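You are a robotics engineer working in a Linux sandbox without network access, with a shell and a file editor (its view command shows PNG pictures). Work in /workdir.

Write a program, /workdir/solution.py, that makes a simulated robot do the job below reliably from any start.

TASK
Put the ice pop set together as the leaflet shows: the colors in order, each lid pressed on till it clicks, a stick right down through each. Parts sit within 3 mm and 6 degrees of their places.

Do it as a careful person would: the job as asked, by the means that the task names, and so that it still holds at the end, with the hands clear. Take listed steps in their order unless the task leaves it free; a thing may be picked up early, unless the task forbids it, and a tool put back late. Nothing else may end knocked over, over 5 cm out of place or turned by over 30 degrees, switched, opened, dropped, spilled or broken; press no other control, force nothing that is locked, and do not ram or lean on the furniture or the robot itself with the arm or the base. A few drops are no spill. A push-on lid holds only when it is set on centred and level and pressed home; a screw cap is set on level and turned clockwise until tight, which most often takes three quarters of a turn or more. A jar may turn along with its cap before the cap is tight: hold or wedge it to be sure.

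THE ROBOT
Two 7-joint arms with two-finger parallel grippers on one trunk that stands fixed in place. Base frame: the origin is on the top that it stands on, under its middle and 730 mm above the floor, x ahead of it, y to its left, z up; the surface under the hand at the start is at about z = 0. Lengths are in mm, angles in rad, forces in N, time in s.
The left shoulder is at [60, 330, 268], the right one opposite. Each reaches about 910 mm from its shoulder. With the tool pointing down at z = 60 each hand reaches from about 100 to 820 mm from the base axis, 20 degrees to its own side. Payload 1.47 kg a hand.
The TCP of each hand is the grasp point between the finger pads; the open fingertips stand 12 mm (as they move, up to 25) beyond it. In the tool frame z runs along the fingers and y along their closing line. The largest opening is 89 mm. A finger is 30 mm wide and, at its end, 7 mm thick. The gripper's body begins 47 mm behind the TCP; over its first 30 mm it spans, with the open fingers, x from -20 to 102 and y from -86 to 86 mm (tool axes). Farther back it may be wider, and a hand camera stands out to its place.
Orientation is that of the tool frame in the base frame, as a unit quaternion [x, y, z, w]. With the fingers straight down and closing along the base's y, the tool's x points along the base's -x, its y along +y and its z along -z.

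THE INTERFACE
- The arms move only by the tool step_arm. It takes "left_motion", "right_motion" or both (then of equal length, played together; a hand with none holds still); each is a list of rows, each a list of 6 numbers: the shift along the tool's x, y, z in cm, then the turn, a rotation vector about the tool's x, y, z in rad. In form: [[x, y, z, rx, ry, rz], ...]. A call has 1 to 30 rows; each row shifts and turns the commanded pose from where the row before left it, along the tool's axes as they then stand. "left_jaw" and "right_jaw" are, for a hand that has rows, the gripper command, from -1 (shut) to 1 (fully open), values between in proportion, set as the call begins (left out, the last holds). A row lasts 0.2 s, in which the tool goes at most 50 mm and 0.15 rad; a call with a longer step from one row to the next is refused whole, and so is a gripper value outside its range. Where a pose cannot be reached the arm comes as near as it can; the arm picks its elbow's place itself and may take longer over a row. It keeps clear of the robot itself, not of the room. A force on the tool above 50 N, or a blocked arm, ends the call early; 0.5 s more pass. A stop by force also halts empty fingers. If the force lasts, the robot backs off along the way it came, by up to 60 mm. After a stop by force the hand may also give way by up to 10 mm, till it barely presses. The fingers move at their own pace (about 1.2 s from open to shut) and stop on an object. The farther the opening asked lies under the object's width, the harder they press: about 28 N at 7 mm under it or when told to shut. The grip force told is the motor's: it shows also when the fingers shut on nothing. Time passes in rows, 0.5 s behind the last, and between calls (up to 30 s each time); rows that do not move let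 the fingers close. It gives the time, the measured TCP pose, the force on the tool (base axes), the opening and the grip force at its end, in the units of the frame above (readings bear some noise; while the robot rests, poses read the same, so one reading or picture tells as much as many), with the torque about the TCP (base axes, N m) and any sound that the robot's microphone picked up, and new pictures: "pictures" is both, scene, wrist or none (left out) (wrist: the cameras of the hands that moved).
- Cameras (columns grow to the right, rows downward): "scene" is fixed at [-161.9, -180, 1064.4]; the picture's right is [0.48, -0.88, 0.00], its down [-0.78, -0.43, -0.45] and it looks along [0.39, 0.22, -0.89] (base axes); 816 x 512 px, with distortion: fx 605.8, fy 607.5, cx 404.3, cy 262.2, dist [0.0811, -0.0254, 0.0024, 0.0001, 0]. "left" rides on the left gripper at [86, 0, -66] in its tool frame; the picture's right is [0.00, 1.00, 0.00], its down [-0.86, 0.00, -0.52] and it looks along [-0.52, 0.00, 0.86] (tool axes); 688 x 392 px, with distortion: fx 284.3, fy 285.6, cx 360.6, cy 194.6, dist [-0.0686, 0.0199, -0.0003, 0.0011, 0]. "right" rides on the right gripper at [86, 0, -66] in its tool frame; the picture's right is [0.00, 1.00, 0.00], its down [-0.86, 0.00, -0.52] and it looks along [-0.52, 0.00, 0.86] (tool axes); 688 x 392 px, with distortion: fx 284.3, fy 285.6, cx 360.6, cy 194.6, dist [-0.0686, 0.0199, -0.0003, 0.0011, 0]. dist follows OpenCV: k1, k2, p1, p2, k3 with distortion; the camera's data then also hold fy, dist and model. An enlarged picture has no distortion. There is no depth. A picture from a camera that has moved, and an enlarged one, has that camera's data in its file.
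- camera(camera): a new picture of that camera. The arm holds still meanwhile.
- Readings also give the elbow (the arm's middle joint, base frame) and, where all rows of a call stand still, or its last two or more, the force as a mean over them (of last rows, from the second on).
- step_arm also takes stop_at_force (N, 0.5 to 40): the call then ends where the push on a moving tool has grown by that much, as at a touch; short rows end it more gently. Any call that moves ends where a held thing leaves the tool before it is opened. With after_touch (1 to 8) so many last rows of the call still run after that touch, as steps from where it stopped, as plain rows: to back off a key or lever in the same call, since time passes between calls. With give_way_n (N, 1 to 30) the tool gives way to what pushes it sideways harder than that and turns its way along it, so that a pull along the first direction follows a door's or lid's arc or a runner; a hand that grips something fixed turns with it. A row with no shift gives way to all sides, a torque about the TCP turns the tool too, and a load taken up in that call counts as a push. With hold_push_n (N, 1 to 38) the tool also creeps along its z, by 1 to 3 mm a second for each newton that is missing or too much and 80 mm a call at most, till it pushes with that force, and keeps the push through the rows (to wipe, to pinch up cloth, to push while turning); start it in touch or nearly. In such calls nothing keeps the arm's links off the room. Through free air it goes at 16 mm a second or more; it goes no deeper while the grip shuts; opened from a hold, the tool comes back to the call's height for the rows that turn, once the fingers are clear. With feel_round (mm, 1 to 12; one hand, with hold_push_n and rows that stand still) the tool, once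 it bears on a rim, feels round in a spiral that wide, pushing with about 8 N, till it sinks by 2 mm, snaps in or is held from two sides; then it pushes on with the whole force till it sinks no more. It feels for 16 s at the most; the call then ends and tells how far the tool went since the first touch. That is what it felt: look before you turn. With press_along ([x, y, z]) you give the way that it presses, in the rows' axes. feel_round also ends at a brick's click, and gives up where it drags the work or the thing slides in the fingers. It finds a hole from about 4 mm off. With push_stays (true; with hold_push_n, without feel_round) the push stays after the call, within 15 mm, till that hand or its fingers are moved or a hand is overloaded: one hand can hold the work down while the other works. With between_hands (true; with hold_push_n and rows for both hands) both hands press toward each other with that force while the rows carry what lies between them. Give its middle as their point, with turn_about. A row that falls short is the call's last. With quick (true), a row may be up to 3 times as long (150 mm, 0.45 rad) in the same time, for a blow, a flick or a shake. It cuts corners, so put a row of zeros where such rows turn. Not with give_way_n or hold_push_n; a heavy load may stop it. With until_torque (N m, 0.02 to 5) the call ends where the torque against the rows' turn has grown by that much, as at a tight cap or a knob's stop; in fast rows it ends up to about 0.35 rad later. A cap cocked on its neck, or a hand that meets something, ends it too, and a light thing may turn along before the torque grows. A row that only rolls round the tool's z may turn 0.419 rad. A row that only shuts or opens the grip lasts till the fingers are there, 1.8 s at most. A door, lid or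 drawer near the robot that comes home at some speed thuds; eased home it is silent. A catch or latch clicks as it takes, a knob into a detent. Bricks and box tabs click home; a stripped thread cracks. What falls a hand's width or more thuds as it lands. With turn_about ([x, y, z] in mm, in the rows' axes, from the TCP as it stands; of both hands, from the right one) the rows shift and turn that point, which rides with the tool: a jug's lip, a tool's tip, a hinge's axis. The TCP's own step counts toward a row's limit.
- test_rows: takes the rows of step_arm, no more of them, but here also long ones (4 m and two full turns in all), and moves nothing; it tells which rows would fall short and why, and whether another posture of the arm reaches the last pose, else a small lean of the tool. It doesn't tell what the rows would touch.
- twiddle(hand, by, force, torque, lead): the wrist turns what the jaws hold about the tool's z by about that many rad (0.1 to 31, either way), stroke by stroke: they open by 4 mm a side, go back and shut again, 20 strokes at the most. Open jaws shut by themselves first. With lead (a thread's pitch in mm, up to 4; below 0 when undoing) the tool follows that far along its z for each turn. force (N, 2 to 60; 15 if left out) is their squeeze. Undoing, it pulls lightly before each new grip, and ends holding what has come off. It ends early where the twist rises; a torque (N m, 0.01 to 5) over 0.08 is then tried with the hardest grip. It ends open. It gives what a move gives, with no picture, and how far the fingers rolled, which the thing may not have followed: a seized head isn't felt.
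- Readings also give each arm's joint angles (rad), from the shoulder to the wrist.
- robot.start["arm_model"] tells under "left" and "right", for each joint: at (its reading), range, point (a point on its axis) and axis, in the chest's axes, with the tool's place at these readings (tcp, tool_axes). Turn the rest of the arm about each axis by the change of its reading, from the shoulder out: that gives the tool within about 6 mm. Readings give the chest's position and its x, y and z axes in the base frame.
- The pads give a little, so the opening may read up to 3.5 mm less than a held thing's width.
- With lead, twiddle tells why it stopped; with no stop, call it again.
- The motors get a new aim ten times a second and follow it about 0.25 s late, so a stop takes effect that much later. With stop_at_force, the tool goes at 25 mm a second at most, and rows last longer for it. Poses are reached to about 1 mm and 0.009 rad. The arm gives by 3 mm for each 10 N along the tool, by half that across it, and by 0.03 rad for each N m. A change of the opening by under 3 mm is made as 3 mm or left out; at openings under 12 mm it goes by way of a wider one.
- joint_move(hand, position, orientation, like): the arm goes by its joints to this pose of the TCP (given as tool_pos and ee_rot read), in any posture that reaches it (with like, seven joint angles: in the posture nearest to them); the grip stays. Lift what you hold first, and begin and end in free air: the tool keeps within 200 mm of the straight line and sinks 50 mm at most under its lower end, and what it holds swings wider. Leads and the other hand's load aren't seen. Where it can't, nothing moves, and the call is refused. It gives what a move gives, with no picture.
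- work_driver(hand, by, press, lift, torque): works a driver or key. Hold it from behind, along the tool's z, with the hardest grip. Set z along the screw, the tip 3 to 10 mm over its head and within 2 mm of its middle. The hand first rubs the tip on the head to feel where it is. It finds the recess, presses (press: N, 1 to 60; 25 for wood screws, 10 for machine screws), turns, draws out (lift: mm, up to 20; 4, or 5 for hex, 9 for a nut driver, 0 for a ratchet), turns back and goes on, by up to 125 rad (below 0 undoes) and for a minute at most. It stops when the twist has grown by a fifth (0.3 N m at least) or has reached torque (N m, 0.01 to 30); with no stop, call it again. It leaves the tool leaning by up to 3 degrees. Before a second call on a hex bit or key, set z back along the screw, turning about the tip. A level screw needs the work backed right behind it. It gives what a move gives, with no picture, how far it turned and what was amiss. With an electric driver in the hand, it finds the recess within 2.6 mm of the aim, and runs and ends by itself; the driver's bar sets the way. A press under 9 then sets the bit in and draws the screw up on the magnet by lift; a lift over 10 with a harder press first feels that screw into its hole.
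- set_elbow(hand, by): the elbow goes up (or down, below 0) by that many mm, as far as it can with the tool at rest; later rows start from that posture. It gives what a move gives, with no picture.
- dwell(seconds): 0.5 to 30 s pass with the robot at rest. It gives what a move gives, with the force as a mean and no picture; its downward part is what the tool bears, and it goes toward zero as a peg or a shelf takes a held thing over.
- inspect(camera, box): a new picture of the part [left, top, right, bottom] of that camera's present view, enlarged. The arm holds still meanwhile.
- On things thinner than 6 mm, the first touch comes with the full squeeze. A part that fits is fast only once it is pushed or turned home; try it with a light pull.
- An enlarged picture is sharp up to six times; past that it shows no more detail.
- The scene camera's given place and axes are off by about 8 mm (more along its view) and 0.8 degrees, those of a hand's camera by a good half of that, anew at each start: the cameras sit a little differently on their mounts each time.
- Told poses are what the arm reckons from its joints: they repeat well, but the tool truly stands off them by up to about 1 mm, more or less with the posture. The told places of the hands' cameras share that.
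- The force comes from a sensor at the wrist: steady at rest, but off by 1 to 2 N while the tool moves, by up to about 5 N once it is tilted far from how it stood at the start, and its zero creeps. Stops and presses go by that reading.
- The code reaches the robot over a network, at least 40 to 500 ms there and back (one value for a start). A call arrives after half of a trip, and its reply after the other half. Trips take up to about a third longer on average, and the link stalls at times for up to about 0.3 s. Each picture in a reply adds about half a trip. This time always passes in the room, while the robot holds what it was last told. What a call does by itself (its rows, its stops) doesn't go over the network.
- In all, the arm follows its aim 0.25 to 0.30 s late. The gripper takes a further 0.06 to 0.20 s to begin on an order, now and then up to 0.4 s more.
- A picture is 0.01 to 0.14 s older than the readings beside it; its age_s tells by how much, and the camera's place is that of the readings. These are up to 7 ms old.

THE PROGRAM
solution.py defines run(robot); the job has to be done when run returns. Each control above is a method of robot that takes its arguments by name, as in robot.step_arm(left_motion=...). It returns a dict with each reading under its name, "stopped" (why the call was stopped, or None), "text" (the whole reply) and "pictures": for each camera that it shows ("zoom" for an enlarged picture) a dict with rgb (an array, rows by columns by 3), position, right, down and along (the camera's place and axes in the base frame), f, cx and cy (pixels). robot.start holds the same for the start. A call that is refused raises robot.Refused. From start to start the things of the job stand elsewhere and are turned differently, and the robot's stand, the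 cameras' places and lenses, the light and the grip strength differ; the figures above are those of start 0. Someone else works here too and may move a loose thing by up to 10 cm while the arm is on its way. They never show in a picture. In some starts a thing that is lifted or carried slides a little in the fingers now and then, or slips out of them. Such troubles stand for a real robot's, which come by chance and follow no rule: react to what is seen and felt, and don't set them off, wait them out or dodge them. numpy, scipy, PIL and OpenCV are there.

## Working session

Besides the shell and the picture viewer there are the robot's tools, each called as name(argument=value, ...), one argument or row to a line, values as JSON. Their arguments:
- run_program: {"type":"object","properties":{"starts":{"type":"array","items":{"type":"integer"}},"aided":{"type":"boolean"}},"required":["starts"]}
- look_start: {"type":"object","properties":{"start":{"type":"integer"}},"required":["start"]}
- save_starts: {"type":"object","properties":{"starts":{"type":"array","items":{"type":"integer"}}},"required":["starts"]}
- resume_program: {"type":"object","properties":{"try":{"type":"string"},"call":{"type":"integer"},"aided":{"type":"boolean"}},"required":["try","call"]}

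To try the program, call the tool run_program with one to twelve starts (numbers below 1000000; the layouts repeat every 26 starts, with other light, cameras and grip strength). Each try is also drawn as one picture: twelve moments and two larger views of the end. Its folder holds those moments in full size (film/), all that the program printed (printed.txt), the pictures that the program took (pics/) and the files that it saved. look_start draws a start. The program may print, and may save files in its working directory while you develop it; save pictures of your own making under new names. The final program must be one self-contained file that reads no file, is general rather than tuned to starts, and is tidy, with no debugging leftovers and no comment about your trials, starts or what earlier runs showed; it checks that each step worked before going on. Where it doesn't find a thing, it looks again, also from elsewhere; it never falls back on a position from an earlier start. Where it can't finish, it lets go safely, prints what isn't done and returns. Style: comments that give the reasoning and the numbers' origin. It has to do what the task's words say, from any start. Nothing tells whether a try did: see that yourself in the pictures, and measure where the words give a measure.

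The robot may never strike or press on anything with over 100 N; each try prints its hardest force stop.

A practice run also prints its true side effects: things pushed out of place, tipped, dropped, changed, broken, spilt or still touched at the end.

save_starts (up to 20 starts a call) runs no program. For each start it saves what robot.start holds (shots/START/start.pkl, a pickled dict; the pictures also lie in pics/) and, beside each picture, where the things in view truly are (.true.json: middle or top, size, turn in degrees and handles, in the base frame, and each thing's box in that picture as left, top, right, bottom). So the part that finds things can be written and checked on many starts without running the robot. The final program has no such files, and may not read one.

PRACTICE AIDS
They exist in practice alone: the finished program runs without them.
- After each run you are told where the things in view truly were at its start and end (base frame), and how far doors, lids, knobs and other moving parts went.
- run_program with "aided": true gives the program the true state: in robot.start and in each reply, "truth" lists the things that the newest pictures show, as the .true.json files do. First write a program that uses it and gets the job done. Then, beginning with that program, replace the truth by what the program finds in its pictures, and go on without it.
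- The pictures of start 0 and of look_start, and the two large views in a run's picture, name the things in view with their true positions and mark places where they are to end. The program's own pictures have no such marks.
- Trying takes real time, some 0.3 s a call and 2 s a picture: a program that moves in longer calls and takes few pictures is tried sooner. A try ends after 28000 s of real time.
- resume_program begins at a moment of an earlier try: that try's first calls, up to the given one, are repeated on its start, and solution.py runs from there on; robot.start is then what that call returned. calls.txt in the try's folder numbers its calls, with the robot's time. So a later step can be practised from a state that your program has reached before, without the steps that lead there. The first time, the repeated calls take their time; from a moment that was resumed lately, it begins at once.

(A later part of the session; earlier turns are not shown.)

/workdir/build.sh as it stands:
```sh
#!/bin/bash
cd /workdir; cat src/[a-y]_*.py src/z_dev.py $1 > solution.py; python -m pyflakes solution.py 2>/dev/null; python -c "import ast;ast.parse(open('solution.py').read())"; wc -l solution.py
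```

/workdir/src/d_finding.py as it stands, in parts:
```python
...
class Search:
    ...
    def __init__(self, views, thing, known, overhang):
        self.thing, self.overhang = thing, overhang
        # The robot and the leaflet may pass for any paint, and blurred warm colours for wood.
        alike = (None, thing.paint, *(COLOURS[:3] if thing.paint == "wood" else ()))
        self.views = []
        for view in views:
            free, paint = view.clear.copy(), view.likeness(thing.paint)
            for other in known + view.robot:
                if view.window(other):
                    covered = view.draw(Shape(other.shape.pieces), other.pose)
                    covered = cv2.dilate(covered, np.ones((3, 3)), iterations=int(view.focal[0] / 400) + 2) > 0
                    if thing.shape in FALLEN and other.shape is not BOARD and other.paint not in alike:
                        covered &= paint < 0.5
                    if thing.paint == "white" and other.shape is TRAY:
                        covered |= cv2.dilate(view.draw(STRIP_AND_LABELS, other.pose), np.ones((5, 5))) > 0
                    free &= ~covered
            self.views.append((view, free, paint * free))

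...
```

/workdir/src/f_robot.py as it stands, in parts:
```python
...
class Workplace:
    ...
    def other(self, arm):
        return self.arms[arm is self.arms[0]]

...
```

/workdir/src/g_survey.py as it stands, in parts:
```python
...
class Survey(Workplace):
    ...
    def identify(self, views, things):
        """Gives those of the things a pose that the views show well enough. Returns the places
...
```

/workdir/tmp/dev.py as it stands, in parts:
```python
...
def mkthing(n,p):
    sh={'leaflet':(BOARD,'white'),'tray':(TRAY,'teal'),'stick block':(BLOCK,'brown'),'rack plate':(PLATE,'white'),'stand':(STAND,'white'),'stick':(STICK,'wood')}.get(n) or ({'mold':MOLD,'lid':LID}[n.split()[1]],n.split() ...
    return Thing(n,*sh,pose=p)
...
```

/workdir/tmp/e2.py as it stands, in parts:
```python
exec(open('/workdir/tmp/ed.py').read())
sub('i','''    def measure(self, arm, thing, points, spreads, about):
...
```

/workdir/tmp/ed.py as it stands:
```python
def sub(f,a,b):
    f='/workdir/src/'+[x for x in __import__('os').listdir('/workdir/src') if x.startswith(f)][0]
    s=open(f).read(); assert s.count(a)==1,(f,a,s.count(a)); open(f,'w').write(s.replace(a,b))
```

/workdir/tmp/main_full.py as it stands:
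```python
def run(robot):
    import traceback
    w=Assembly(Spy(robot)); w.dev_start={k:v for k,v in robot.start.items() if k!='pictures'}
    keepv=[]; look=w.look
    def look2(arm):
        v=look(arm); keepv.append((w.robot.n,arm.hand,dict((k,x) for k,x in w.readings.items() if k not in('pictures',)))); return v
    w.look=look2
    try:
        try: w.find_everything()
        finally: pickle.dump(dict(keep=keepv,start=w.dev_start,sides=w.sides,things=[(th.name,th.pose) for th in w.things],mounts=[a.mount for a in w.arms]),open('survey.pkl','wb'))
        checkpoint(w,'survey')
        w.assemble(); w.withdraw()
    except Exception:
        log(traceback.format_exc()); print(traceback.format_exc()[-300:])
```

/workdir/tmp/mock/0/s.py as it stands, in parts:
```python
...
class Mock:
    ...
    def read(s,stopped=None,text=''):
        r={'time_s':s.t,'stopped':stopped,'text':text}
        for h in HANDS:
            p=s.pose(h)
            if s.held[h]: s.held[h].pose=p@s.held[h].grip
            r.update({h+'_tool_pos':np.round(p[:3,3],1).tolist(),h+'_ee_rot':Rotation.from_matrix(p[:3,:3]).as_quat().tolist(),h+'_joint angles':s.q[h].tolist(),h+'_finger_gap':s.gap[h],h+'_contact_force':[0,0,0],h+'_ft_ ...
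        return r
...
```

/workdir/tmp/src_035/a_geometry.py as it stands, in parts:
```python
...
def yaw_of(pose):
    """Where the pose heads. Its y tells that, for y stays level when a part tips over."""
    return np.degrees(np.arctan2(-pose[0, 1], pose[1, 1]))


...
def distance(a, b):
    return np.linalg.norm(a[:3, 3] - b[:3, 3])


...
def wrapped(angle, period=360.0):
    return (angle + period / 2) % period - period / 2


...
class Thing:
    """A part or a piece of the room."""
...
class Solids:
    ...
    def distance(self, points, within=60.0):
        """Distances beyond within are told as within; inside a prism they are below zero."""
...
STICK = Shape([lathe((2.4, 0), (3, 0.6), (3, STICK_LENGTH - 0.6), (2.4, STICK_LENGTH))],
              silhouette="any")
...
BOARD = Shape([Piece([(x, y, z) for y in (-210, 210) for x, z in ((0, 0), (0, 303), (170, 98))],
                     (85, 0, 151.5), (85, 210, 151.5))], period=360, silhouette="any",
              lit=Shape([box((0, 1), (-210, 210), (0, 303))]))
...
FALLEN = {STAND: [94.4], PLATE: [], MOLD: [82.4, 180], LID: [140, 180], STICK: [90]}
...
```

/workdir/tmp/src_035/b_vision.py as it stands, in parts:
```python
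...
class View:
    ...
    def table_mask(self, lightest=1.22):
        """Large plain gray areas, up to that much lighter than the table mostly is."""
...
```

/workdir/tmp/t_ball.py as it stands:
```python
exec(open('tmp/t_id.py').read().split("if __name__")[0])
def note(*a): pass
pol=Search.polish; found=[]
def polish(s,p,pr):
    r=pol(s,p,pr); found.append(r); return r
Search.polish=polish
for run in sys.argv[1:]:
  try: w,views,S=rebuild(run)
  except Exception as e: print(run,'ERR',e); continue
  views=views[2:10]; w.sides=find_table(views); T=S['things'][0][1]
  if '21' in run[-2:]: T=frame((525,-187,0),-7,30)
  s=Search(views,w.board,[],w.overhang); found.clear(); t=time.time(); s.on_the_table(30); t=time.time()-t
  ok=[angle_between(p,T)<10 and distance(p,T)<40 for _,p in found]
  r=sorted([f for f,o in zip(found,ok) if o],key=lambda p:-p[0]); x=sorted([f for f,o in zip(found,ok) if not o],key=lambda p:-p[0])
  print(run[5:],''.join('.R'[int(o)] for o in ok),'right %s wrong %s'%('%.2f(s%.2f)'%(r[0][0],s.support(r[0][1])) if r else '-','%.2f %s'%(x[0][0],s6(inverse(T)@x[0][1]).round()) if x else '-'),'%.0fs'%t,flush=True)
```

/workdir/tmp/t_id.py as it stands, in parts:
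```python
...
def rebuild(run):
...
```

View /workdir/tmp/a.png

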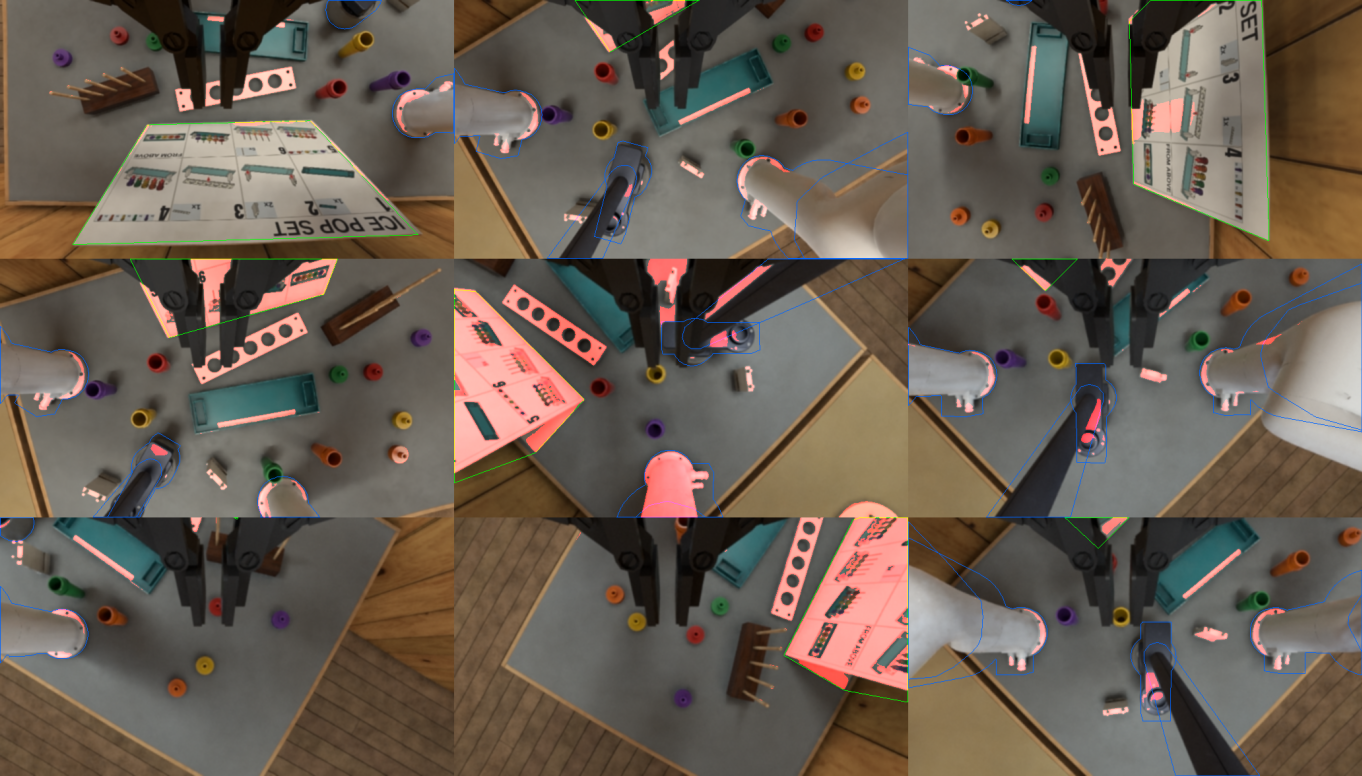

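```bash
cd /workdir && grep -n -A12 'def likeness' runs/030_start6/solution.py; grep -n '"white"' src/*.py; cat src/c_fitting.py | head -120
```

```text
461:    def likeness(self, paint):
462-        """How much each pixel looks like that paint, from 0 to 1."""
463-        if paint == "white":
464-            # White in shade is no lighter than the table in the light, so compare it with the
465-            # table close by.
466-            table = self.table_mask().astype(np.float32)
467-            nearby = ((cv2.GaussianBlur(table * self.value, (0, 0), 9) + 0.01)
468-                      / (cv2.GaussianBlur(table, (0, 0), 9) + 0.01))
469-            like = smoothstep(self.value / nearby, 1.12, 1.4) * smoothstep(-self.saturation, -0.3, -0.2)
470-        else:
471-            like = self._hue_match(paint) * smoothstep(self.value, 0.08, 0.16)
472-            if paint == "brown":
473-                like *= smoothstep(self.saturation, 0.2, 0.35) * smoothstep(-self.value, -1.15, -0.85)
src/a_geometry.py:262:             marks=[("white", STRIP)], holes=[STRIP], period=360,
src/a_geometry.py:280:              marks=[("white", loop) for loop in
src/b_vision.py:138:        if paint == "white":
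src/b_vision.py:168:        elif paint == "white":
src/d_finding.py:24:                    if thing.paint == "white" and other.shape is TRAY:
src/g_survey.py:17:        self.board = Thing("leaflet", BOARD, "white")
src/g_survey.py:20:        self.plate = Thing("rack plate", PLATE, "white")
src/g_survey.py:21:        self.stands = [Thing("stand", STAND, "white") for _ in range(2)]


# ---------------------------------------------------------------------------------------------
# Measuring: a part's edges are fitted to those in the pictures
# ---------------------------------------------------------------------------------------------

def sample(image, pixels, outside=0.0):
    """The image at an array of pixels (rows x columns x 2), interpolated."""
    return cv2.remap(image, pixels.astype(np.float32), None, cv2.INTER_LINEAR,
                     borderMode=cv2.BORDER_CONSTANT, borderValue=[outside] * 4)


class Edges:
    """Points on the edges that a view should show of a thing: where they lie on the thing, the
    way inward in the picture and the paint that lies that way."""

    def __init__(self, view, thing, others):
        shape, pose = thing.shape, thing.pose
        eye_level = carry(inverse(pose), view.eye)[2]
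        loops = [(paint, loop, False) for paint, loop in shape.marks if loop[0, 2] < eye_level]
        for piece in shape.pieces if shape.silhouette else ():
            pixels = view.project(carry(pose, piece.corners)).astype(np.float32)
            order = cv2.convexHull(pixels, clockwise=True, returnPoints=False)[:, 0]
            loops.append((thing.paint if shape.silhouette == "own" else "any", piece.corners[order], True))
        covered = view.draw(shape, pose)
        for other in others.things if thing.paint in COLOURS else ():
            if other.paint == thing.paint:      # a lid has no outline against its mold
                covered |= view.silhouette(other)
        itself = Solids([thing])
        self.scale = view.scale_at(thing.middle)
        spacing = max(1.0, 3.0 / self.scale)
        points, normals, paints = [], [], []
        for paint, loop, is_silhouette in loops:
            loop = np.vstack([loop, loop[:1]])
            run = np.r_[0, np.cumsum(np.linalg.norm(np.diff(loop, axis=0), axis=1))]
            stops = np.arange(spacing / 2, run[-1], max(spacing, run[-1] / 300))
            here, ahead = (np.column_stack([np.interp(stops + by, run, c) for c in loop.T])
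                           for by in (0, 0.02))
            pixels = view.project(carry(pose, here))
            way = view.project(carry(pose, ahead)) - pixels
            inward = unit(way)[:, ::-1] * (1, -1)
            keep = view.inside(pixels, 6) & (sample(view.clear.astype(np.uint8), pixels[None])[0] > 0)
            keep &= np.linalg.norm(way, axis=1) > 0.004 * self.scale      # not end on
            if is_silhouette:
                keep &= sample(covered, (pixels - 2.5 * inward)[None])[0] == 0
            elif paint == "any":
                keep &= ~itself.hide(carry(pose, here), view.eye, margin=-0.3)
            points.append(here[keep])
            normals.append(inward[keep])
            paints += [paint] * int(keep.sum())
        points, normals = np.vstack(points), np.vstack(normals)
        keep = ~others.hide(carry(pose, points), view.eye)
        if shape.blind:
            keep &= ~shape.blind(points)
        self.view, self.points, self.normals = view, points[keep], normals[keep]
        self.paints = np.array(paints, dtype=str)[keep]

    def steps(self, pixels, blur, coarse=False):
        """By how much the paint rises inward, at rows of trial pixels for the points."""
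        rise = np.zeros(pixels.shape[:2], np.float32)
        for paint in set(self.paints):
            mine = self.paints == paint
            slopes = sample(self.view.slopes(paint, blur, coarse), pixels[:, mine])
            half = slopes.shape[2] // 2
            across = (slopes[..., :half] * self.normals[mine, :1]
                      + slopes[..., half:] * self.normals[mine, 1:])
            rise[:, mine] = across[..., 0] if half == 1 else np.linalg.norm(across, axis=2)
        return rise

    def match(self, pose, reach):
        """Looks up to reach pixels to both sides for the true edge; near ones count for more."""
        pixels = self.view.project(carry(pose, self.points))
        offsets = np.arange(-reach - 1, reach + 1.01, 0.5)
        rise = self.steps(pixels + offsets[:, None, None] * self.normals, 0.8)
        before, here, after = rise[:-2], rise[1:-1], rise[2:]
        merit = here * ((here >= before) & (here > after)) / (1 + (offsets[1:-1, None] / reach * 2) ** 2)
        pick = merit.argmax(0), np.arange(len(pixels))
        bend = np.minimum(before[pick] - 2 * here[pick] + after[pick], -1e-6)
        found = offsets[1:-1][pick[0]] + 0.25 * (before[pick] - after[pick]) / bend
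        self.found = pixels + np.clip(found, -reach - 1, reach + 1)[:, None] * self.normals
        self.weight = smoothstep(here[pick], 0.02, 0.08) * (merit[pick] > 0)

    def misses(self, pose, inset=0.0):
        offsets = self.view.project(carry(pose, self.points)) - self.found
        return (offsets * self.normals).sum(1) + inset * self.scale


class Doubt:
    """How far a thing may be from its pose: standard deviations along and round the axes of a
    frame. By default that is the thing's own frame."""

    def __init__(self, thing, spread, about=None):
        self.spread = np.maximum(np.array(spread, float), 1e-3)
        self.about = thing.pose if about is None else about
        self.within = inverse(self.about) @ thing.pose

    def pose(self, step):
        return self.about @ screw(step) @ self.within


def importance(slopes):
    """Shares for edge points, from how far each unknown moves each of them across its edge. Half goes
    by leverage: the few points on a stick's tip tell its swing, which all the others do not."""
    leverage = (slopes * np.linalg.solve(slopes.T @ slopes + 0.1 * len(slopes) * np.eye(slopes.shape[1]),
                                         slopes.T).T).sum(1) + 1e-9
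    return (1 / len(slopes) + leverage / leverage.sum()) / 2


def snap(edges, doubt):
    """The step within the doubt that lays most edge points on edges: a random search that
    narrows round its best, on ever sharper pictures. It needs no close first guess."""
    random = np.random.default_rng(0)
    best = np.zeros(6)
    for narrowing in (1.6, 0.45, 0.15):
        def pixels_at(step):
            return edges.view.project(carry(doubt.pose(step), edges.points))
        pixels = pixels_at(best)
        flow = np.array([pixels_at(best + 0.1 * change) - pixels for change in np.diag(doubt.spread)]) * 10
        trials = random.normal(0, narrowing, (900, 6)) * (np.arange(900) > 0)[:, None]
        blur = np.clip(0.2 * narrowing * np.sqrt((flow ** 2).sum((0, 2)).mean()), 1.0, 8.0)
```

```bash
cd /workdir && python - <<'EOF'
exec(open('tmp/ed.py').read())
sub('b','''        if paint == "white":
            # White in shade is no lighter than the table in the light, so compare it with the
            # table close by, sunlit patches included.
            table = self.table_mask(lightest=1.7).astype(np.float32)
''','''        if paint in ("white", "paper"):
            # White in shade is no lighter than the table in the light, so compare it with the table
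            # close by. That includes sunlit patches, except for paper, which would pass for one.
            table = (self.table_mask() if paint == "paper" else self.table_mask(lightest=1.7)).astype(np.float32)
''')
sub('g','Thing("leaflet", BOARD, "white")','Thing("leaflet", BOARD, "paper")')
sub('d','alike = (None, thing.paint,','alike = (None, "paper", thing.paint,')
sub('d',"if thing.shape in FALLEN and other.shape is not BOARD and other.paint not in alike:","if thing.shape in FALLEN and other.paint not in alike:")
EOF
sed -i "s/(BOARD,'white')/(BOARD,'paper')/" tmp/dev.py
(python tmp/t_ball.py runs/035_start{18,20,21} runs/033_start1[057] runs/030_start{6,8,13}  > tmp/o1.txt 2>&1 &  python tmp/t_ball.py runs/036_start{12,24,25} runs/037_start0 runs/029_start[79] runs/027_start[35] runs/026_start[12] > tmp/o2.txt 2>&1; wait); cat tmp/o1.txt tmp/o2.txt
```

```text
035_start18 RRRRR.RRR... right 0.74(s0.71) wrong 0.38 [ 62.  80.  36.  46.  -0. -80.] 7s
035_start20 RRR.RRR...RR right 0.64(s0.60) wrong 0.30 [ 23.  19.  14.  43.  -0. -74.] 8s
035_start21 RRRR.RRR..R. right 0.64(s0.59) wrong 0.32 [ 113.   40.   65.   73.    0. -127.] 11s
033_start10 RRRRR.R....R right 0.61(s0.54) wrong 0.28 [-385.  108. -222.   28.   -0.  -48.] 8s
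033_start15 RRRRR.R.R..R right 0.72(s0.69) wrong 0.33 [ 12. -61.   7. -46.  -0.  79.] 10s
033_start17 RRRRR.RRR.R. right 0.68(s0.65) wrong 0.29 [ 152.   41.   88.   82.    0. -142.] 9s
030_start6 RRRR.R...R.. right 0.63(s0.60) wrong 0.32 [146.  -3.  84. -89.  -0. 154.] 7s
030_start8 R.RRRRR...RR right 0.57(s0.53) wrong 0.35 [ 62.  12.  36.  54.   0. -94.] 9s
030_start13 RR.RRRRRR... right 0.67(s0.63) wrong 0.36 [ 156.   36.   90.   80.    0. -138.] 8s
036_start12 R.RRRR..R... right 0.57(s0.49) wrong 0.53 [-18.  35. -11.   5.  -0.  -8.] 7s
036_start24 RRRRRR.RRR.R right 0.68(s0.64) wrong 0.28 [ 132.   18.   76.   86.    0. -148.] 9s
036_start25 RRRRRR.RRR.. right 0.66(s0.63) wrong 0.33 [ -53. -133.  -31.  -23.   -0.   40.] 11s
037_start0 RRRRRRRRRRR. right 0.62(s0.56) wrong 0.31 [ 14.  81.   8.  45.  -0. -79.] 9s
029_start7 RRRR.RRR...R right 0.67(s0.64) wrong 0.30 [ 15.   5.   9.  46.   0. -79.] 9s
029_start9 RRRRRRRRR.R. right 0.74(s0.71) wrong 0.33 [ -4. -25.  -2. -45.  -0.  78.] 10s
027_start3 RRRRRRRR.R.. right 0.70(s0.67) wrong 0.37 [ 124.   21.   72.   74.    0. -128.] 7s
027_start5 RRRRR.RRR.R. right 0.64(s0.60) wrong 0.34 [ 136.   50.   78.   76.    0. -132.] 11s
026_start1 RRR...R.R... right 0.70(s0.65) wrong 0.31 [ -4. -96.  -2. -44.   0.  75.] 7s
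026_start2 RRRRRRRR.RR. right 0.71(s0.68) wrong 0.32 [ 39. -19.  23. -58.  -0. 101.] 10s
```

```bash
cd /workdir && cat > tmp/t_all.py <<'EOF'
exec(open('tmp/t_id.py').read().split("if __name__")[0])
sc={}
def note(*a):
    if a[0]=='identify': sc.setdefault(a[1],[]).append((a[2],a[3]))
for run in sys.argv[1:]:
  try: w,views,S=rebuild(run)
  except Exception as e: print(run,'ERR',e); continue
  views=views[2:]; w.sides=S['sides']; sc.clear(); t=time.time()
  w.identify(views,w.things); out=[]
  for th in w.things:
    if th.shape is STICK: continue
    if th.pose is None: out.append('%s NONE'%th.name); continue
    ref=[p for n,p in S['things'] if n==th.name and p is not None]
    if ref:
      p=min(ref,key=lambda p:distance(p,th.pose)); da=abs(wrapped(yaw_of(p)-yaw_of(th.pose),th.shape.period or 1e-3))
      if distance(p,th.pose)>4 or da>5: out.append('%s off %.0f/%.0f'%(th.name,distance(p,th.pose),da))
  print(run[5:],len(views),out,[(n,v) for n,vs in sc.items() for v in vs if v[0]<0.48],'%.0fs'%(time.time()-t),flush=True)
EOF
(python tmp/t_all.py runs/035_start{18,20,21} runs/033_start1[01456] runs/030_start{6,8,13} runs/037_start1[79] > tmp/o1.txt 2>&1 &  python tmp/t_all.py runs/036_start{12,23,24,25} runs/037_start{0,4,22} runs/029_start[79] runs/027_start[35] runs/026_start[12] > tmp/o2.txt 2>&1; wait); cat tmp/o1.txt tmp/o2.txt | sed 's/np.float64//g'
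```

```text
035_start18 8 [] [('stand', ((0.42), 0.63))] 28s
035_start20 10 [] [('stand', ((0.39), 0.44))] 31s
035_start21 8 ['leaflet off 211/90'] [('stand', ((0.46), 0.83))] 26s
033_start10 8 [] [('stand', ((0.45), 0.43))] 23s
033_start11 8 [] [] 21s
033_start14 8 [] [('stand', ((0.43), 0.49))] 19s
033_start15 8 [] [] 21s
033_start16 8 [] [] 21s
030_start6 10 [] [] 24s
030_start8 8 [] [] 18s
030_start13 8 [] [] 18s
037_start17 10 [] [('stand', ((0.4), 0.61))] 23s
037_start19 8 [] [] 18s
036_start12 8 [] [] 31s
036_start23 8 [] [] 28s
036_start24 8 [] [] 27s
036_start25 8 [] [] 25s
037_start0 8 [] [] 23s
037_start4 8 [] [('stand', ((0.45), 0.46))] 18s
037_start22 8 [] [('stand', ((0.47), 0.62))] 20s
029_start7 8 [] [] 19s
029_start9 8 [] [] 20s
027_start3 8 [] [] 19s
027_start5 8 [] [] 18s
026_start1 8 [] [] 18s
026_start2 8 [] [] 20s
```

```bash
cd /workdir && ./build.sh tmp/main_full.py && rm -rf tmp/src_038 && cp -r src tmp/src_038 && df -h /workdir | tail -1 && du -sh runs
```

```text
2398 solution.py
/dev/vda        252G  4.2G   77G   6% /
2.6G	runs
```

run_program(
  starts=[27,28,29,31,32,33,34,35],
)

```text
start 27: the program ran to its end; ended at 1348 s after 883 calls; force stops 0; side effects: none; picture: runs/039_start27/film.png
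truly, at the start (base frame, mm): drip tray middle [286.0, 97.0, 9.0], turned -95.0 degrees; end stand middle [210.0, 334.0, 41.0], turned 157.0 degrees; end stand middle [250.0, 435.0, 41.0], turned -83.0 degrees; rack plate middle [416.0, 67.0, 5.0], turned -91.0 degrees; red pop mold middle [489.0, 193.0, 40.0], turned -85.0 degrees; wooden stick middle [381.0, -170.0, 73.0], turned -91.0 degrees; orange pop mold middle [157.0, 443.0, 40.0], turned 25.0 degrees; wooden stick middle [381.0, -206.0, 73.0], turned -91.0 degrees; yellow pop mold middle [475.0, 338.0, 40.0], turned -9.0 degrees; wooden stick middle [380.0, -242.0, 73.0], turned -91.0 degrees; green pop mold middle [165.0, 139.0, 40.0], turned -111.0 degrees; wooden stick middle [380.0, -278.0, 73.0], turned -91.0 degrees; purple pop mold middle [289.0, 350.0, 40.0], turned -106.0 degrees; wooden stick middle [379.0, -314.0, 73.0], turned -91.0 degrees; red mold lid middle [260.0, -182.0, 12.0], turned -110.0 degrees; orange mold lid middle [192.0, -375.0, 12.0], turned 77.0 degrees
truly, at the end (base frame, mm): drip tray middle [287.0, 98.0, 9.0], turned -95.0 degrees; end stand middle [274.0, -40.0, 45.0], turned -95.0 degrees; end stand middle [299.0, 235.0, 45.0], turned -95.0 degrees; rack plate middle [286.0, 98.0, 77.0], turned -95.0 degrees; red pop mold middle [295.0, 198.0, 60.0], turned -80.0 degrees; wooden stick middle [276.0, -2.0, 92.0], turned -105.0 degrees; orange pop mold middle [290.0, 146.0, 60.0], turned 71.0 degrees; wooden stick middle [280.0, 47.0, 92.0], turned -82.0 degrees; yellow pop mold middle [285.0, 97.0, 60.0], turned 15.0 degrees; wooden stick middle [286.0, 96.0, 92.0], turned -81.0 degrees; green pop mold middle [280.0, 47.0, 60.0], turned -101.0 degrees; wooden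 stick middle [290.0, 146.0, 92.0], turned -81.0 degrees; purple pop mold middle [276.0, -2.0, 60.0], turned -116.0 degrees; wooden stick middle [295.0, 197.0, 91.0], turned -85.0 degrees; red mold lid middle [295.0, 198.0, 103.0], turned -120.0 degrees; orange mold lid middle [290.0, 146.0, 103.0], turned 104.0 degrees

start 28: the program ran to its end; ended at 1251 s after 862 calls; force stops 0; side effects: none; picture: runs/039_start28/film.png
truly, at the start (base frame, mm): drip tray middle [310.0, -40.0, 9.0], turned -90.0 degrees; end stand middle [426.0, 184.0, 41.0], turned 6.0 degrees; end stand middle [479.0, 110.0, 41.0], turned -156.0 degrees; rack plate middle [421.0, -98.0, 5.0], turned -87.0 degrees; red pop mold middle [219.0, 128.0, 40.0], turned -82.0 degrees; wooden stick middle [384.0, -291.0, 73.0], turned -91.0 degrees; orange pop mold middle [207.0, 42.0, 40.0], turned -167.0 degrees; wooden stick middle [384.0, -327.0, 73.0], turned -91.0 degrees; yellow pop mold middle [241.0, 204.0, 40.0], turned -147.0 degrees; wooden stick middle [384.0, -363.0, 73.0], turned -91.0 degrees; green pop mold middle [487.0, 393.0, 40.0], turned -53.0 degrees; wooden stick middle [383.0, -399.0, 73.0], turned -91.0 degrees; purple pop mold middle [359.0, 352.0, 40.0], turned -49.0 degrees; wooden stick middle [383.0, -435.0, 73.0], turned -91.0 degrees; red mold lid middle [209.0, -187.0, 12.0], turned -62.0 degrees; orange mold lid middle [199.0, -449.0, 12.0], turned -152.0 degrees
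truly, at the end (base frame, mm): drip tray middle [310.0, -39.0, 9.0], turned -90.0 degrees; end stand middle [310.0, 99.0, 45.0], turned -90.0 degrees; end stand middle [310.0, -177.0, 45.0], turned -90.0 degrees; rack plate middle [309.0, -38.0, 77.0], turned -90.0 degrees; red pop mold middle [308.0, 60.0, 60.0], turned -104.0 degrees; wooden stick middle [308.0, -139.0, 92.0], turned -60.0 degrees; orange pop mold middle [309.0, 11.0, 60.0], turned -171.0 degrees; wooden stick middle [308.0, -89.0, 92.0], turned -75.0 degrees; yellow pop mold middle [309.0, -39.0, 60.0], turned -166.0 degrees; wooden stick middle [309.0, -40.0, 92.0], turned -75.0 degrees; green pop mold middle [308.0, -88.0, 60.0], turned -157.0 degrees; wooden stick middle [308.0, 11.0, 92.0], turned -76.0 degrees; purple pop mold middle [308.0, -138.0, 60.0], turned -105.0 degrees; wooden stick middle [307.0, 60.0, 92.0], turned -74.0 degrees; red mold lid middle [308.0, 60.0, 103.0], turned -115.0 degrees; orange mold lid middle [309.0, 11.0, 103.0], turned -36.0 degrees

start 29: the program ran to its end; ended at 1083 s after 788 calls; force stops 0; side effects: none; picture: runs/039_start29/film.png
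truly, at the start (base frame, mm): drip tray middle [307.0, -136.0, 9.0], turned -46.0 degrees; end stand middle [309.0, 113.0, 41.0], turned -120.0 degrees; rack plate middle [359.0, -41.0, 5.0], turned -44.0 degrees; red pop mold middle [107.0, 199.0, 40.0], turned -131.0 degrees; wooden stick middle [541.0, -204.0, 73.0], turned -30.0 degrees; orange pop mold middle [181.0, -179.0, 40.0], turned 131.0 degrees; wooden stick middle [572.0, -222.0, 73.0], turned -30.0 degrees; yellow pop mold middle [222.0, 150.0, 40.0], turned 76.0 degrees; wooden stick middle [604.0, -240.0, 73.0], turned -30.0 degrees; green pop mold middle [64.0, -181.0, 40.0], turned -167.0 degrees; wooden stick middle [635.0, -258.0, 73.0], turned -30.0 degrees; purple pop mold middle [143.0, 63.0, 40.0], turned 52.0 degrees; wooden stick middle [666.0, -276.0, 73.0], turned -30.0 degrees; red mold lid middle [406.0, -328.0, 12.0], turned -55.0 degrees; orange mold lid middle [398.0, -526.0, 12.0], turned -26.0 degrees; yellow mold lid middle [459.0, -389.0, 12.0], turned -58.0 degrees
truly, at the end (base frame, mm): drip tray middle [308.0, -135.0, 9.0], turned -46.0 degrees; end stand middle [404.0, -234.0, 45.0], turned -46.0 degrees; end stand middle [212.0, -36.0, 45.0], turned -46.0 degrees; rack plate middle [307.0, -135.0, 77.0], turned -46.0 degrees; red pop mold middle [238.0, -64.0, 60.0], turned -100.0 degrees; wooden stick middle [375.0, -207.0, 92.0], turned -15.0 degrees; orange pop mold middle [273.0, -100.0, 60.0], turned 159.0 degrees; wooden stick middle [342.0, -172.0, 92.0], turned -29.0 degrees; yellow pop mold middle [307.0, -136.0, 60.0], turned -51.0 degrees; wooden stick middle [306.0, -136.0, 92.0], turned -16.0 degrees; green pop mold middle [342.0, -172.0, 60.0],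 turned 59.0 degrees; wooden stick middle [273.0, -100.0, 92.0], turned -17.0 degrees; purple pop mold middle [376.0, -207.0, 60.0], turned -27.0 degrees; wooden stick middle [239.0, -64.0, 92.0], turned -15.0 degrees; red mold lid middle [238.0, -64.0, 103.0], turned -36.0 degrees; orange mold lid middle [273.0, -100.0, 103.0], turned 61.0 degrees

start 31: the program ran to its end; ended at 1152 s after 809 calls; force stops 0; side effects: none; picture: runs/039_start31/film.png
truly, at the start (base frame, mm): drip tray middle [304.0, -42.0, 9.0], turned -92.0 degrees; end stand middle [341.0, 195.0, 41.0], turned -10.0 degrees; end stand middle [317.0, 330.0, 41.0], turned -154.0 degrees; rack plate middle [445.0, -35.0, 5.0], turned 87.0 degrees; red pop mold middle [226.0, 176.0, 40.0], turned -177.0 degrees; wooden stick middle [418.0, -234.0, 73.0], turned -92.0 degrees; orange pop mold middle [179.0, -108.0, 40.0], turned 147.0 degrees; wooden stick middle [417.0, -270.0, 73.0], turned -92.0 degrees; yellow pop mold middle [92.0, 74.0, 40.0], turned 0.0 degrees; wooden stick middle [415.0, -305.0, 73.0], turned -92.0 degrees; green pop mold middle [95.0, 216.0, 40.0], turned 56.0 degrees; wooden stick middle [414.0, -341.0, 73.0], turned -92.0 degrees; purple pop mold middle [163.0, 33.0, 40.0], turned 60.0 degrees; wooden stick middle [412.0, -377.0, 73.0], turned -92.0 degrees; red mold lid middle [320.0, -318.0, 12.0], turned -107.0 degrees; orange mold lid middle [232.0, -483.0, 12.0], turned -6.0 degrees
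truly, at the end (base frame, mm): drip tray middle [304.0, -42.0, 9.0], turned -92.0 degrees; end stand middle [299.0, -180.0, 45.0], turned -92.0 degrees; end stand middle [310.0, 96.0, 45.0], turned 88.0 degrees; rack plate middle [305.0, -41.0, 77.0], turned 88.0 degrees; red pop mold middle [307.0, 58.0, 60.0], turned -166.0 degrees; wooden stick middle [300.0, -141.0, 92.0], turned -62.0 degrees; orange pop mold middle [305.0, 8.0, 60.0], turned 131.0 degrees; wooden stick middle [302.0, -91.0, 92.0], turned -77.0 degrees; yellow pop mold middle [304.0, -42.0, 60.0], turned -10.0 degrees; wooden stick middle [304.0, -43.0, 92.0], turned -76.0 degrees; green pop mold middle [302.0, -90.0, 60.0], turned 40.0 degrees; wooden stick middle [305.0, 7.0, 92.0], turned -57.0 degrees; purple pop mold middle [300.0, -141.0, 60.0], turned 59.0 degrees; wooden stick middle [307.0, 57.0, 92.0], turned -77.0 degrees; red mold lid middle [307.0, 58.0, 103.0], turned -113.0 degrees; orange mold lid middle [305.0, 8.0, 103.0], turned 128.0 degrees

start 32: the program ran to its end; ended at 398 s after 209 calls; force stops 0; side effects: none; picture: runs/039_start32/film.png
truly, at the start (base frame, mm): drip tray middle [244.0, -138.0, 9.0], turned -50.0 degrees; end stand middle [-118.0, 86.0, 41.0], turned 8.0 degrees; end stand middle [54.0, -137.0, 41.0], turned 163.0 degrees; rack plate middle [358.0, -60.0, 5.0], turned -34.0 degrees; red pop mold middle [212.0, 104.0, 40.0], turned -100.0 degrees; wooden stick middle [506.0, -227.0, 73.0], turned -28.0 degrees; orange pop mold middle [223.0, -337.0, 40.0], turned 158.0 degrees; wooden stick middle [538.0, -245.0, 73.0], turned -28.0 degrees; yellow pop mold middle [89.0, 74.0, 40.0], turned 80.0 degrees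; wooden stick middle [570.0, -262.0, 73.0], turned -28.0 degrees; green pop mold middle [128.0, -240.0, 40.0], turned -59.0 degrees; wooden stick middle [601.0, -279.0, 73.0], turned -28.0 degrees; purple pop mold middle [92.0, 196.0, 40.0], turned 8.0 degrees; wooden stick middle [633.0, -296.0, 73.0], turned -28.0 degrees; red mold lid middle [469.0, -372.0, 12.0], turned -43.0 degrees; orange mold lid middle [317.0, -541.0, 12.0], turned 121.0 degrees
truly, at the end (base frame, mm): drip tray middle [244.0, -139.0, 9.0], turned -50.0 degrees; end stand middle [156.0, -32.0, 45.0], turned 130.0 degrees; end stand middle [56.0, -83.0, 8.0], turned -44.0 degrees; rack plate middle [358.0, -60.0, 5.0], turned -34.0 degrees; red pop mold middle [212.0, 104.0, 40.0], turned -100.0 degrees; wooden stick middle [506.0, -227.0, 73.0], turned -28.0 degrees; orange pop mold middle [223.0, -337.0, 40.0], turned 158.0 degrees; wooden stick middle [538.0, -245.0, 73.0], turned -28.0 degrees; yellow pop mold middle [89.0, 74.0, 40.0], turned 80.0 degrees; wooden stick middle [570.0, -262.0, 73.0], turned -28.0 degrees; green pop mold middle [322.0, -392.0, 40.0], turned 150.0 degrees; wooden stick middle [601.0, -279.0, 73.0], turned -28.0 degrees; purple pop mold middle [92.0, 196.0, 40.0], turned 8.0 degrees; wooden stick middle [633.0, -296.0, 73.0], turned -28.0 degrees; red mold lid middle [469.0, -372.0, 12.0], turned -43.0 degrees; orange mold lid middle [317.0, -541.0, 12.0], turned 121.0 degrees
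n next_move
    return self.make_room([part for part, _ in to_do])
           ~~~~~~~~~~~~~~^^^^^^^^^^^^^^^^^^^^^^^^^^^^^
  File "solution.py", line 1831, in make_room
    raise Blocked(f"no hand can take the {parts[0].name} to its place")
<run_path>.Blocked: no hand can take the stand to its place

start 33: the program ran to its end; ended at 1319 s after 831 calls; force stops 0; side effects: none; picture: runs/039_start33/film.png
truly, at the start (base frame, mm): drip tray middle [309.0, -21.0, 9.0], turned -89.0 degrees; end stand middle [544.0, 290.0, 41.0], turned -174.0 degrees; end stand middle [268.0, 192.0, 41.0], turned -111.0 degrees; rack plate middle [431.0, -92.0, 5.0], turned -80.0 degrees; red pop mold middle [354.0, 229.0, 40.0], turned 15.0 degrees; wooden stick middle [431.0, -307.0, 73.0], turned -107.0 degrees; orange pop mold middle [185.0, 39.0, 40.0], turned -98.0 degrees; wooden stick middle [420.0, -341.0, 73.0], turned -107.0 degrees; wooden stick middle [410.0, -376.0, 73.0], turned -107.0 degrees; green pop mold middle [413.0, 136.0, 40.0], turned -170.0 degrees; wooden stick middle [399.0, -410.0, 73.0], turned -107.0 degrees; purple pop mold middle [191.0, 225.0, 40.0], turned -60.0 degrees; wooden stick middle [388.0, -444.0, 73.0], turned -107.0 degrees; red mold lid middle [294.0, -285.0, 12.0], turned -94.0 degrees; orange mold lid middle [185.0, -521.0, 12.0], turned 165.0 degrees; yellow mold lid middle [218.0, -351.0, 12.0], turned 19.0 degrees
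truly, at the end (base frame, mm): drip tray middle [309.0, -21.0, 9.0], turned -89.0 degrees; end stand middle [308.0, 117.0, 45.0], turned 91.0 degrees; end stand middle [311.0, -159.0, 45.0], turned -89.0 degrees; rack plate middle [309.0, -20.0, 77.0], turned -89.0 degrees; red pop mold middle [307.0, 79.0, 60.0], turned -15.0 degrees; wooden stick middle [310.0, -122.0, 92.0], turned -59.0 degrees; orange pop mold middle [307.0, 28.0, 60.0], turned -73.0 degrees; wooden stick middle [308.0, -71.0, 92.0], turned -74.0 degrees; yellow pop mold middle [308.0, -21.0, 60.0], turned -26.0 degrees; wooden stick middle [308.0, -22.0, 92.0], turned -75.0 degrees; green pop mold middle [308.0, -72.0, 60.0], turned -169.0 degrees; wooden stick middle [307.0, 27.0, 92.0], turned -74.0 degrees; purple pop mold middle [310.0, -121.0, 60.0], turned 61.0 degrees; wooden stick middle [307.0, 79.0, 92.0], turned -75.0 degrees; red mold lid middle [307.0, 79.0, 103.0], turned -98.0 degrees; orange mold lid middle [307.0, 28.0, 103.0], turned -136.0 degrees

start 34: the program ran to its end; ended at 1102 s after 788 calls; force stops 0; side effects: none; picture: runs/039_start34/film.png
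truly, at the start (base frame, mm): drip tray middle [318.0, -136.0, 9.0], turned -90.0 degrees; end stand middle [204.0, -154.0, 41.0], turned 1.0 degrees; end stand middle [172.0, 142.0, 41.0], turned -57.0 degrees; rack plate middle [421.0, -168.0, 5.0], turned -89.0 degrees; red pop mold middle [339.0, 191.0, 40.0], turned 159.0 degrees; wooden stick middle [505.0, -376.0, 73.0], turned -115.0 degrees; orange pop mold middle [432.0, 216.0, 40.0], turned -44.0 degrees; wooden stick middle [490.0, -409.0, 73.0], turned -115.0 degrees; yellow pop mold middle [96.0, 198.0, 40.0], turned -39.0 degrees; wooden stick middle [475.0, -441.0, 73.0], turned -115.0 degrees; green pop mold middle [507.0, 213.0, 40.0], turned 12.0 degrees; wooden stick middle [460.0, -474.0, 73.0], turned -115.0 degrees; purple pop mold middle [131.0, 43.0, 40.0], turned -137.0 degrees; wooden stick middle [445.0, -507.0, 73.0], turned -115.0 degrees; red mold lid middle [336.0, -353.0, 12.0], turned -82.0 degrees; yellow mold lid middle [258.0, -484.0, 12.0], turned 22.0 degrees
truly, at the end (base frame, mm): drip tray middle [318.0, -136.0, 9.0], turned -90.0 degrees; end stand middle [318.0, -274.0, 45.0], turned 90.0 degrees; end stand middle [318.0, 2.0, 45.0], turned -90.0 degrees; rack plate middle [318.0, -137.0, 77.0], turned -90.0 degrees; red pop mold middle [318.0, -35.0, 60.0], turned 127.0 degrees; wooden stick middle [317.0, -237.0, 92.0], turned -90.0 degrees; orange pop mold middle [317.0, -86.0, 60.0], turned -44.0 degrees; wooden stick middle [317.0, -186.0, 92.0], turned -74.0 degrees; yellow pop mold middle [318.0, -136.0, 60.0], turned -54.0 degrees; wooden stick middle [318.0, -137.0, 92.0], turned -60.0 degrees; green pop mold middle [317.0, -186.0, 60.0], turned -62.0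 degrees; wooden stick middle [318.0, -86.0, 92.0], turned -60.0 degrees; purple pop mold middle [317.0, -237.0, 60.0], turned -120.0 degrees; wooden stick middle [318.0, -36.0, 92.0], turned -60.0 degrees; red mold lid middle [318.0, -35.0, 103.0], turned 52.0 degrees; orange mold lid middle [317.0, -86.0, 103.0], turned -128.0 degrees

start 35: the program ran to its end; ended at 1210 s after 854 calls; force stops 0; side effects: none; picture: runs/039_start35/film.png
truly, at the start (base frame, mm): drip tray middle [310.0, 60.0, 9.0], turned -90.0 degrees; end stand middle [322.0, 286.0, 41.0], turned 121.0 degrees; end stand middle [135.0, 241.0, 41.0], turned -82.0 degrees; rack plate middle [466.0, 76.0, 5.0], turned -83.0 degrees; red pop mold middle [216.0, 483.0, 40.0], turned 17.0 degrees; wooden stick middle [475.0, -174.0, 73.0], turned -117.0 degrees; orange pop mold middle [346.0, 535.0, 40.0], turned -66.0 degrees; wooden stick middle [459.0, -206.0, 73.0], turned -117.0 degrees; yellow pop mold middle [231.0, 347.0, 40.0], turned 59.0 degrees; wooden stick middle [442.0, -238.0, 73.0], turned -117.0 degrees; green pop mold middle [427.0, 327.0, 40.0], turned -165.0 degrees; wooden stick middle [426.0, -270.0, 73.0], turned -117.0 degrees; purple pop mold middle [513.0, 346.0, 40.0], turned 76.0 degrees; wooden stick middle [409.0, -302.0, 73.0], turned -117.0 degrees; red mold lid middle [308.0, -193.0, 12.0], turned -92.0 degrees; yellow mold lid middle [84.0, -204.0, 12.0], turned 30.0 degrees
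truly, at the end (base frame, mm): drip tray middle [310.0, 60.0, 9.0], turned -90.0 degrees; end stand middle [311.0, 198.0, 45.0], turned 90.0 degrees; end stand middle [310.0, -78.0, 45.0], turned -90.0 degrees; rack plate middle [311.0, 59.0, 77.0], turned -90.0 degrees; red pop mold middle [311.0, 161.0, 60.0], turned -74.0 degrees; wooden stick middle [311.0, -42.0, 92.0], turned -90.0 degrees; orange pop mold middle [311.0, 110.0, 60.0], turned 170.0 degrees; wooden stick middle [310.0, 9.0, 92.0], turned -125.0 degrees; yellow pop mold middle [310.0, 60.0, 60.0], turned 164.0 degrees; wooden stick middle [310.0, 60.0, 92.0], turned -121.0 degrees; green pop mold middle [310.0, 9.0, 60.0], turned 62.0 degrees; wooden stick middle [310.0, 110.0, 92.0], turned -119.0 degrees; purple pop mold middle [311.0, -41.0, 60.0], turned 15.0 degrees; wooden stick middle [310.0, 160.0, 92.0], turned -119.0 degrees; red mold lid middle [311.0, 161.0, 103.0], turned -75.0 degrees; orange mold lid middle [311.0, 110.0, 103.0], turned 69.0 degrees
```

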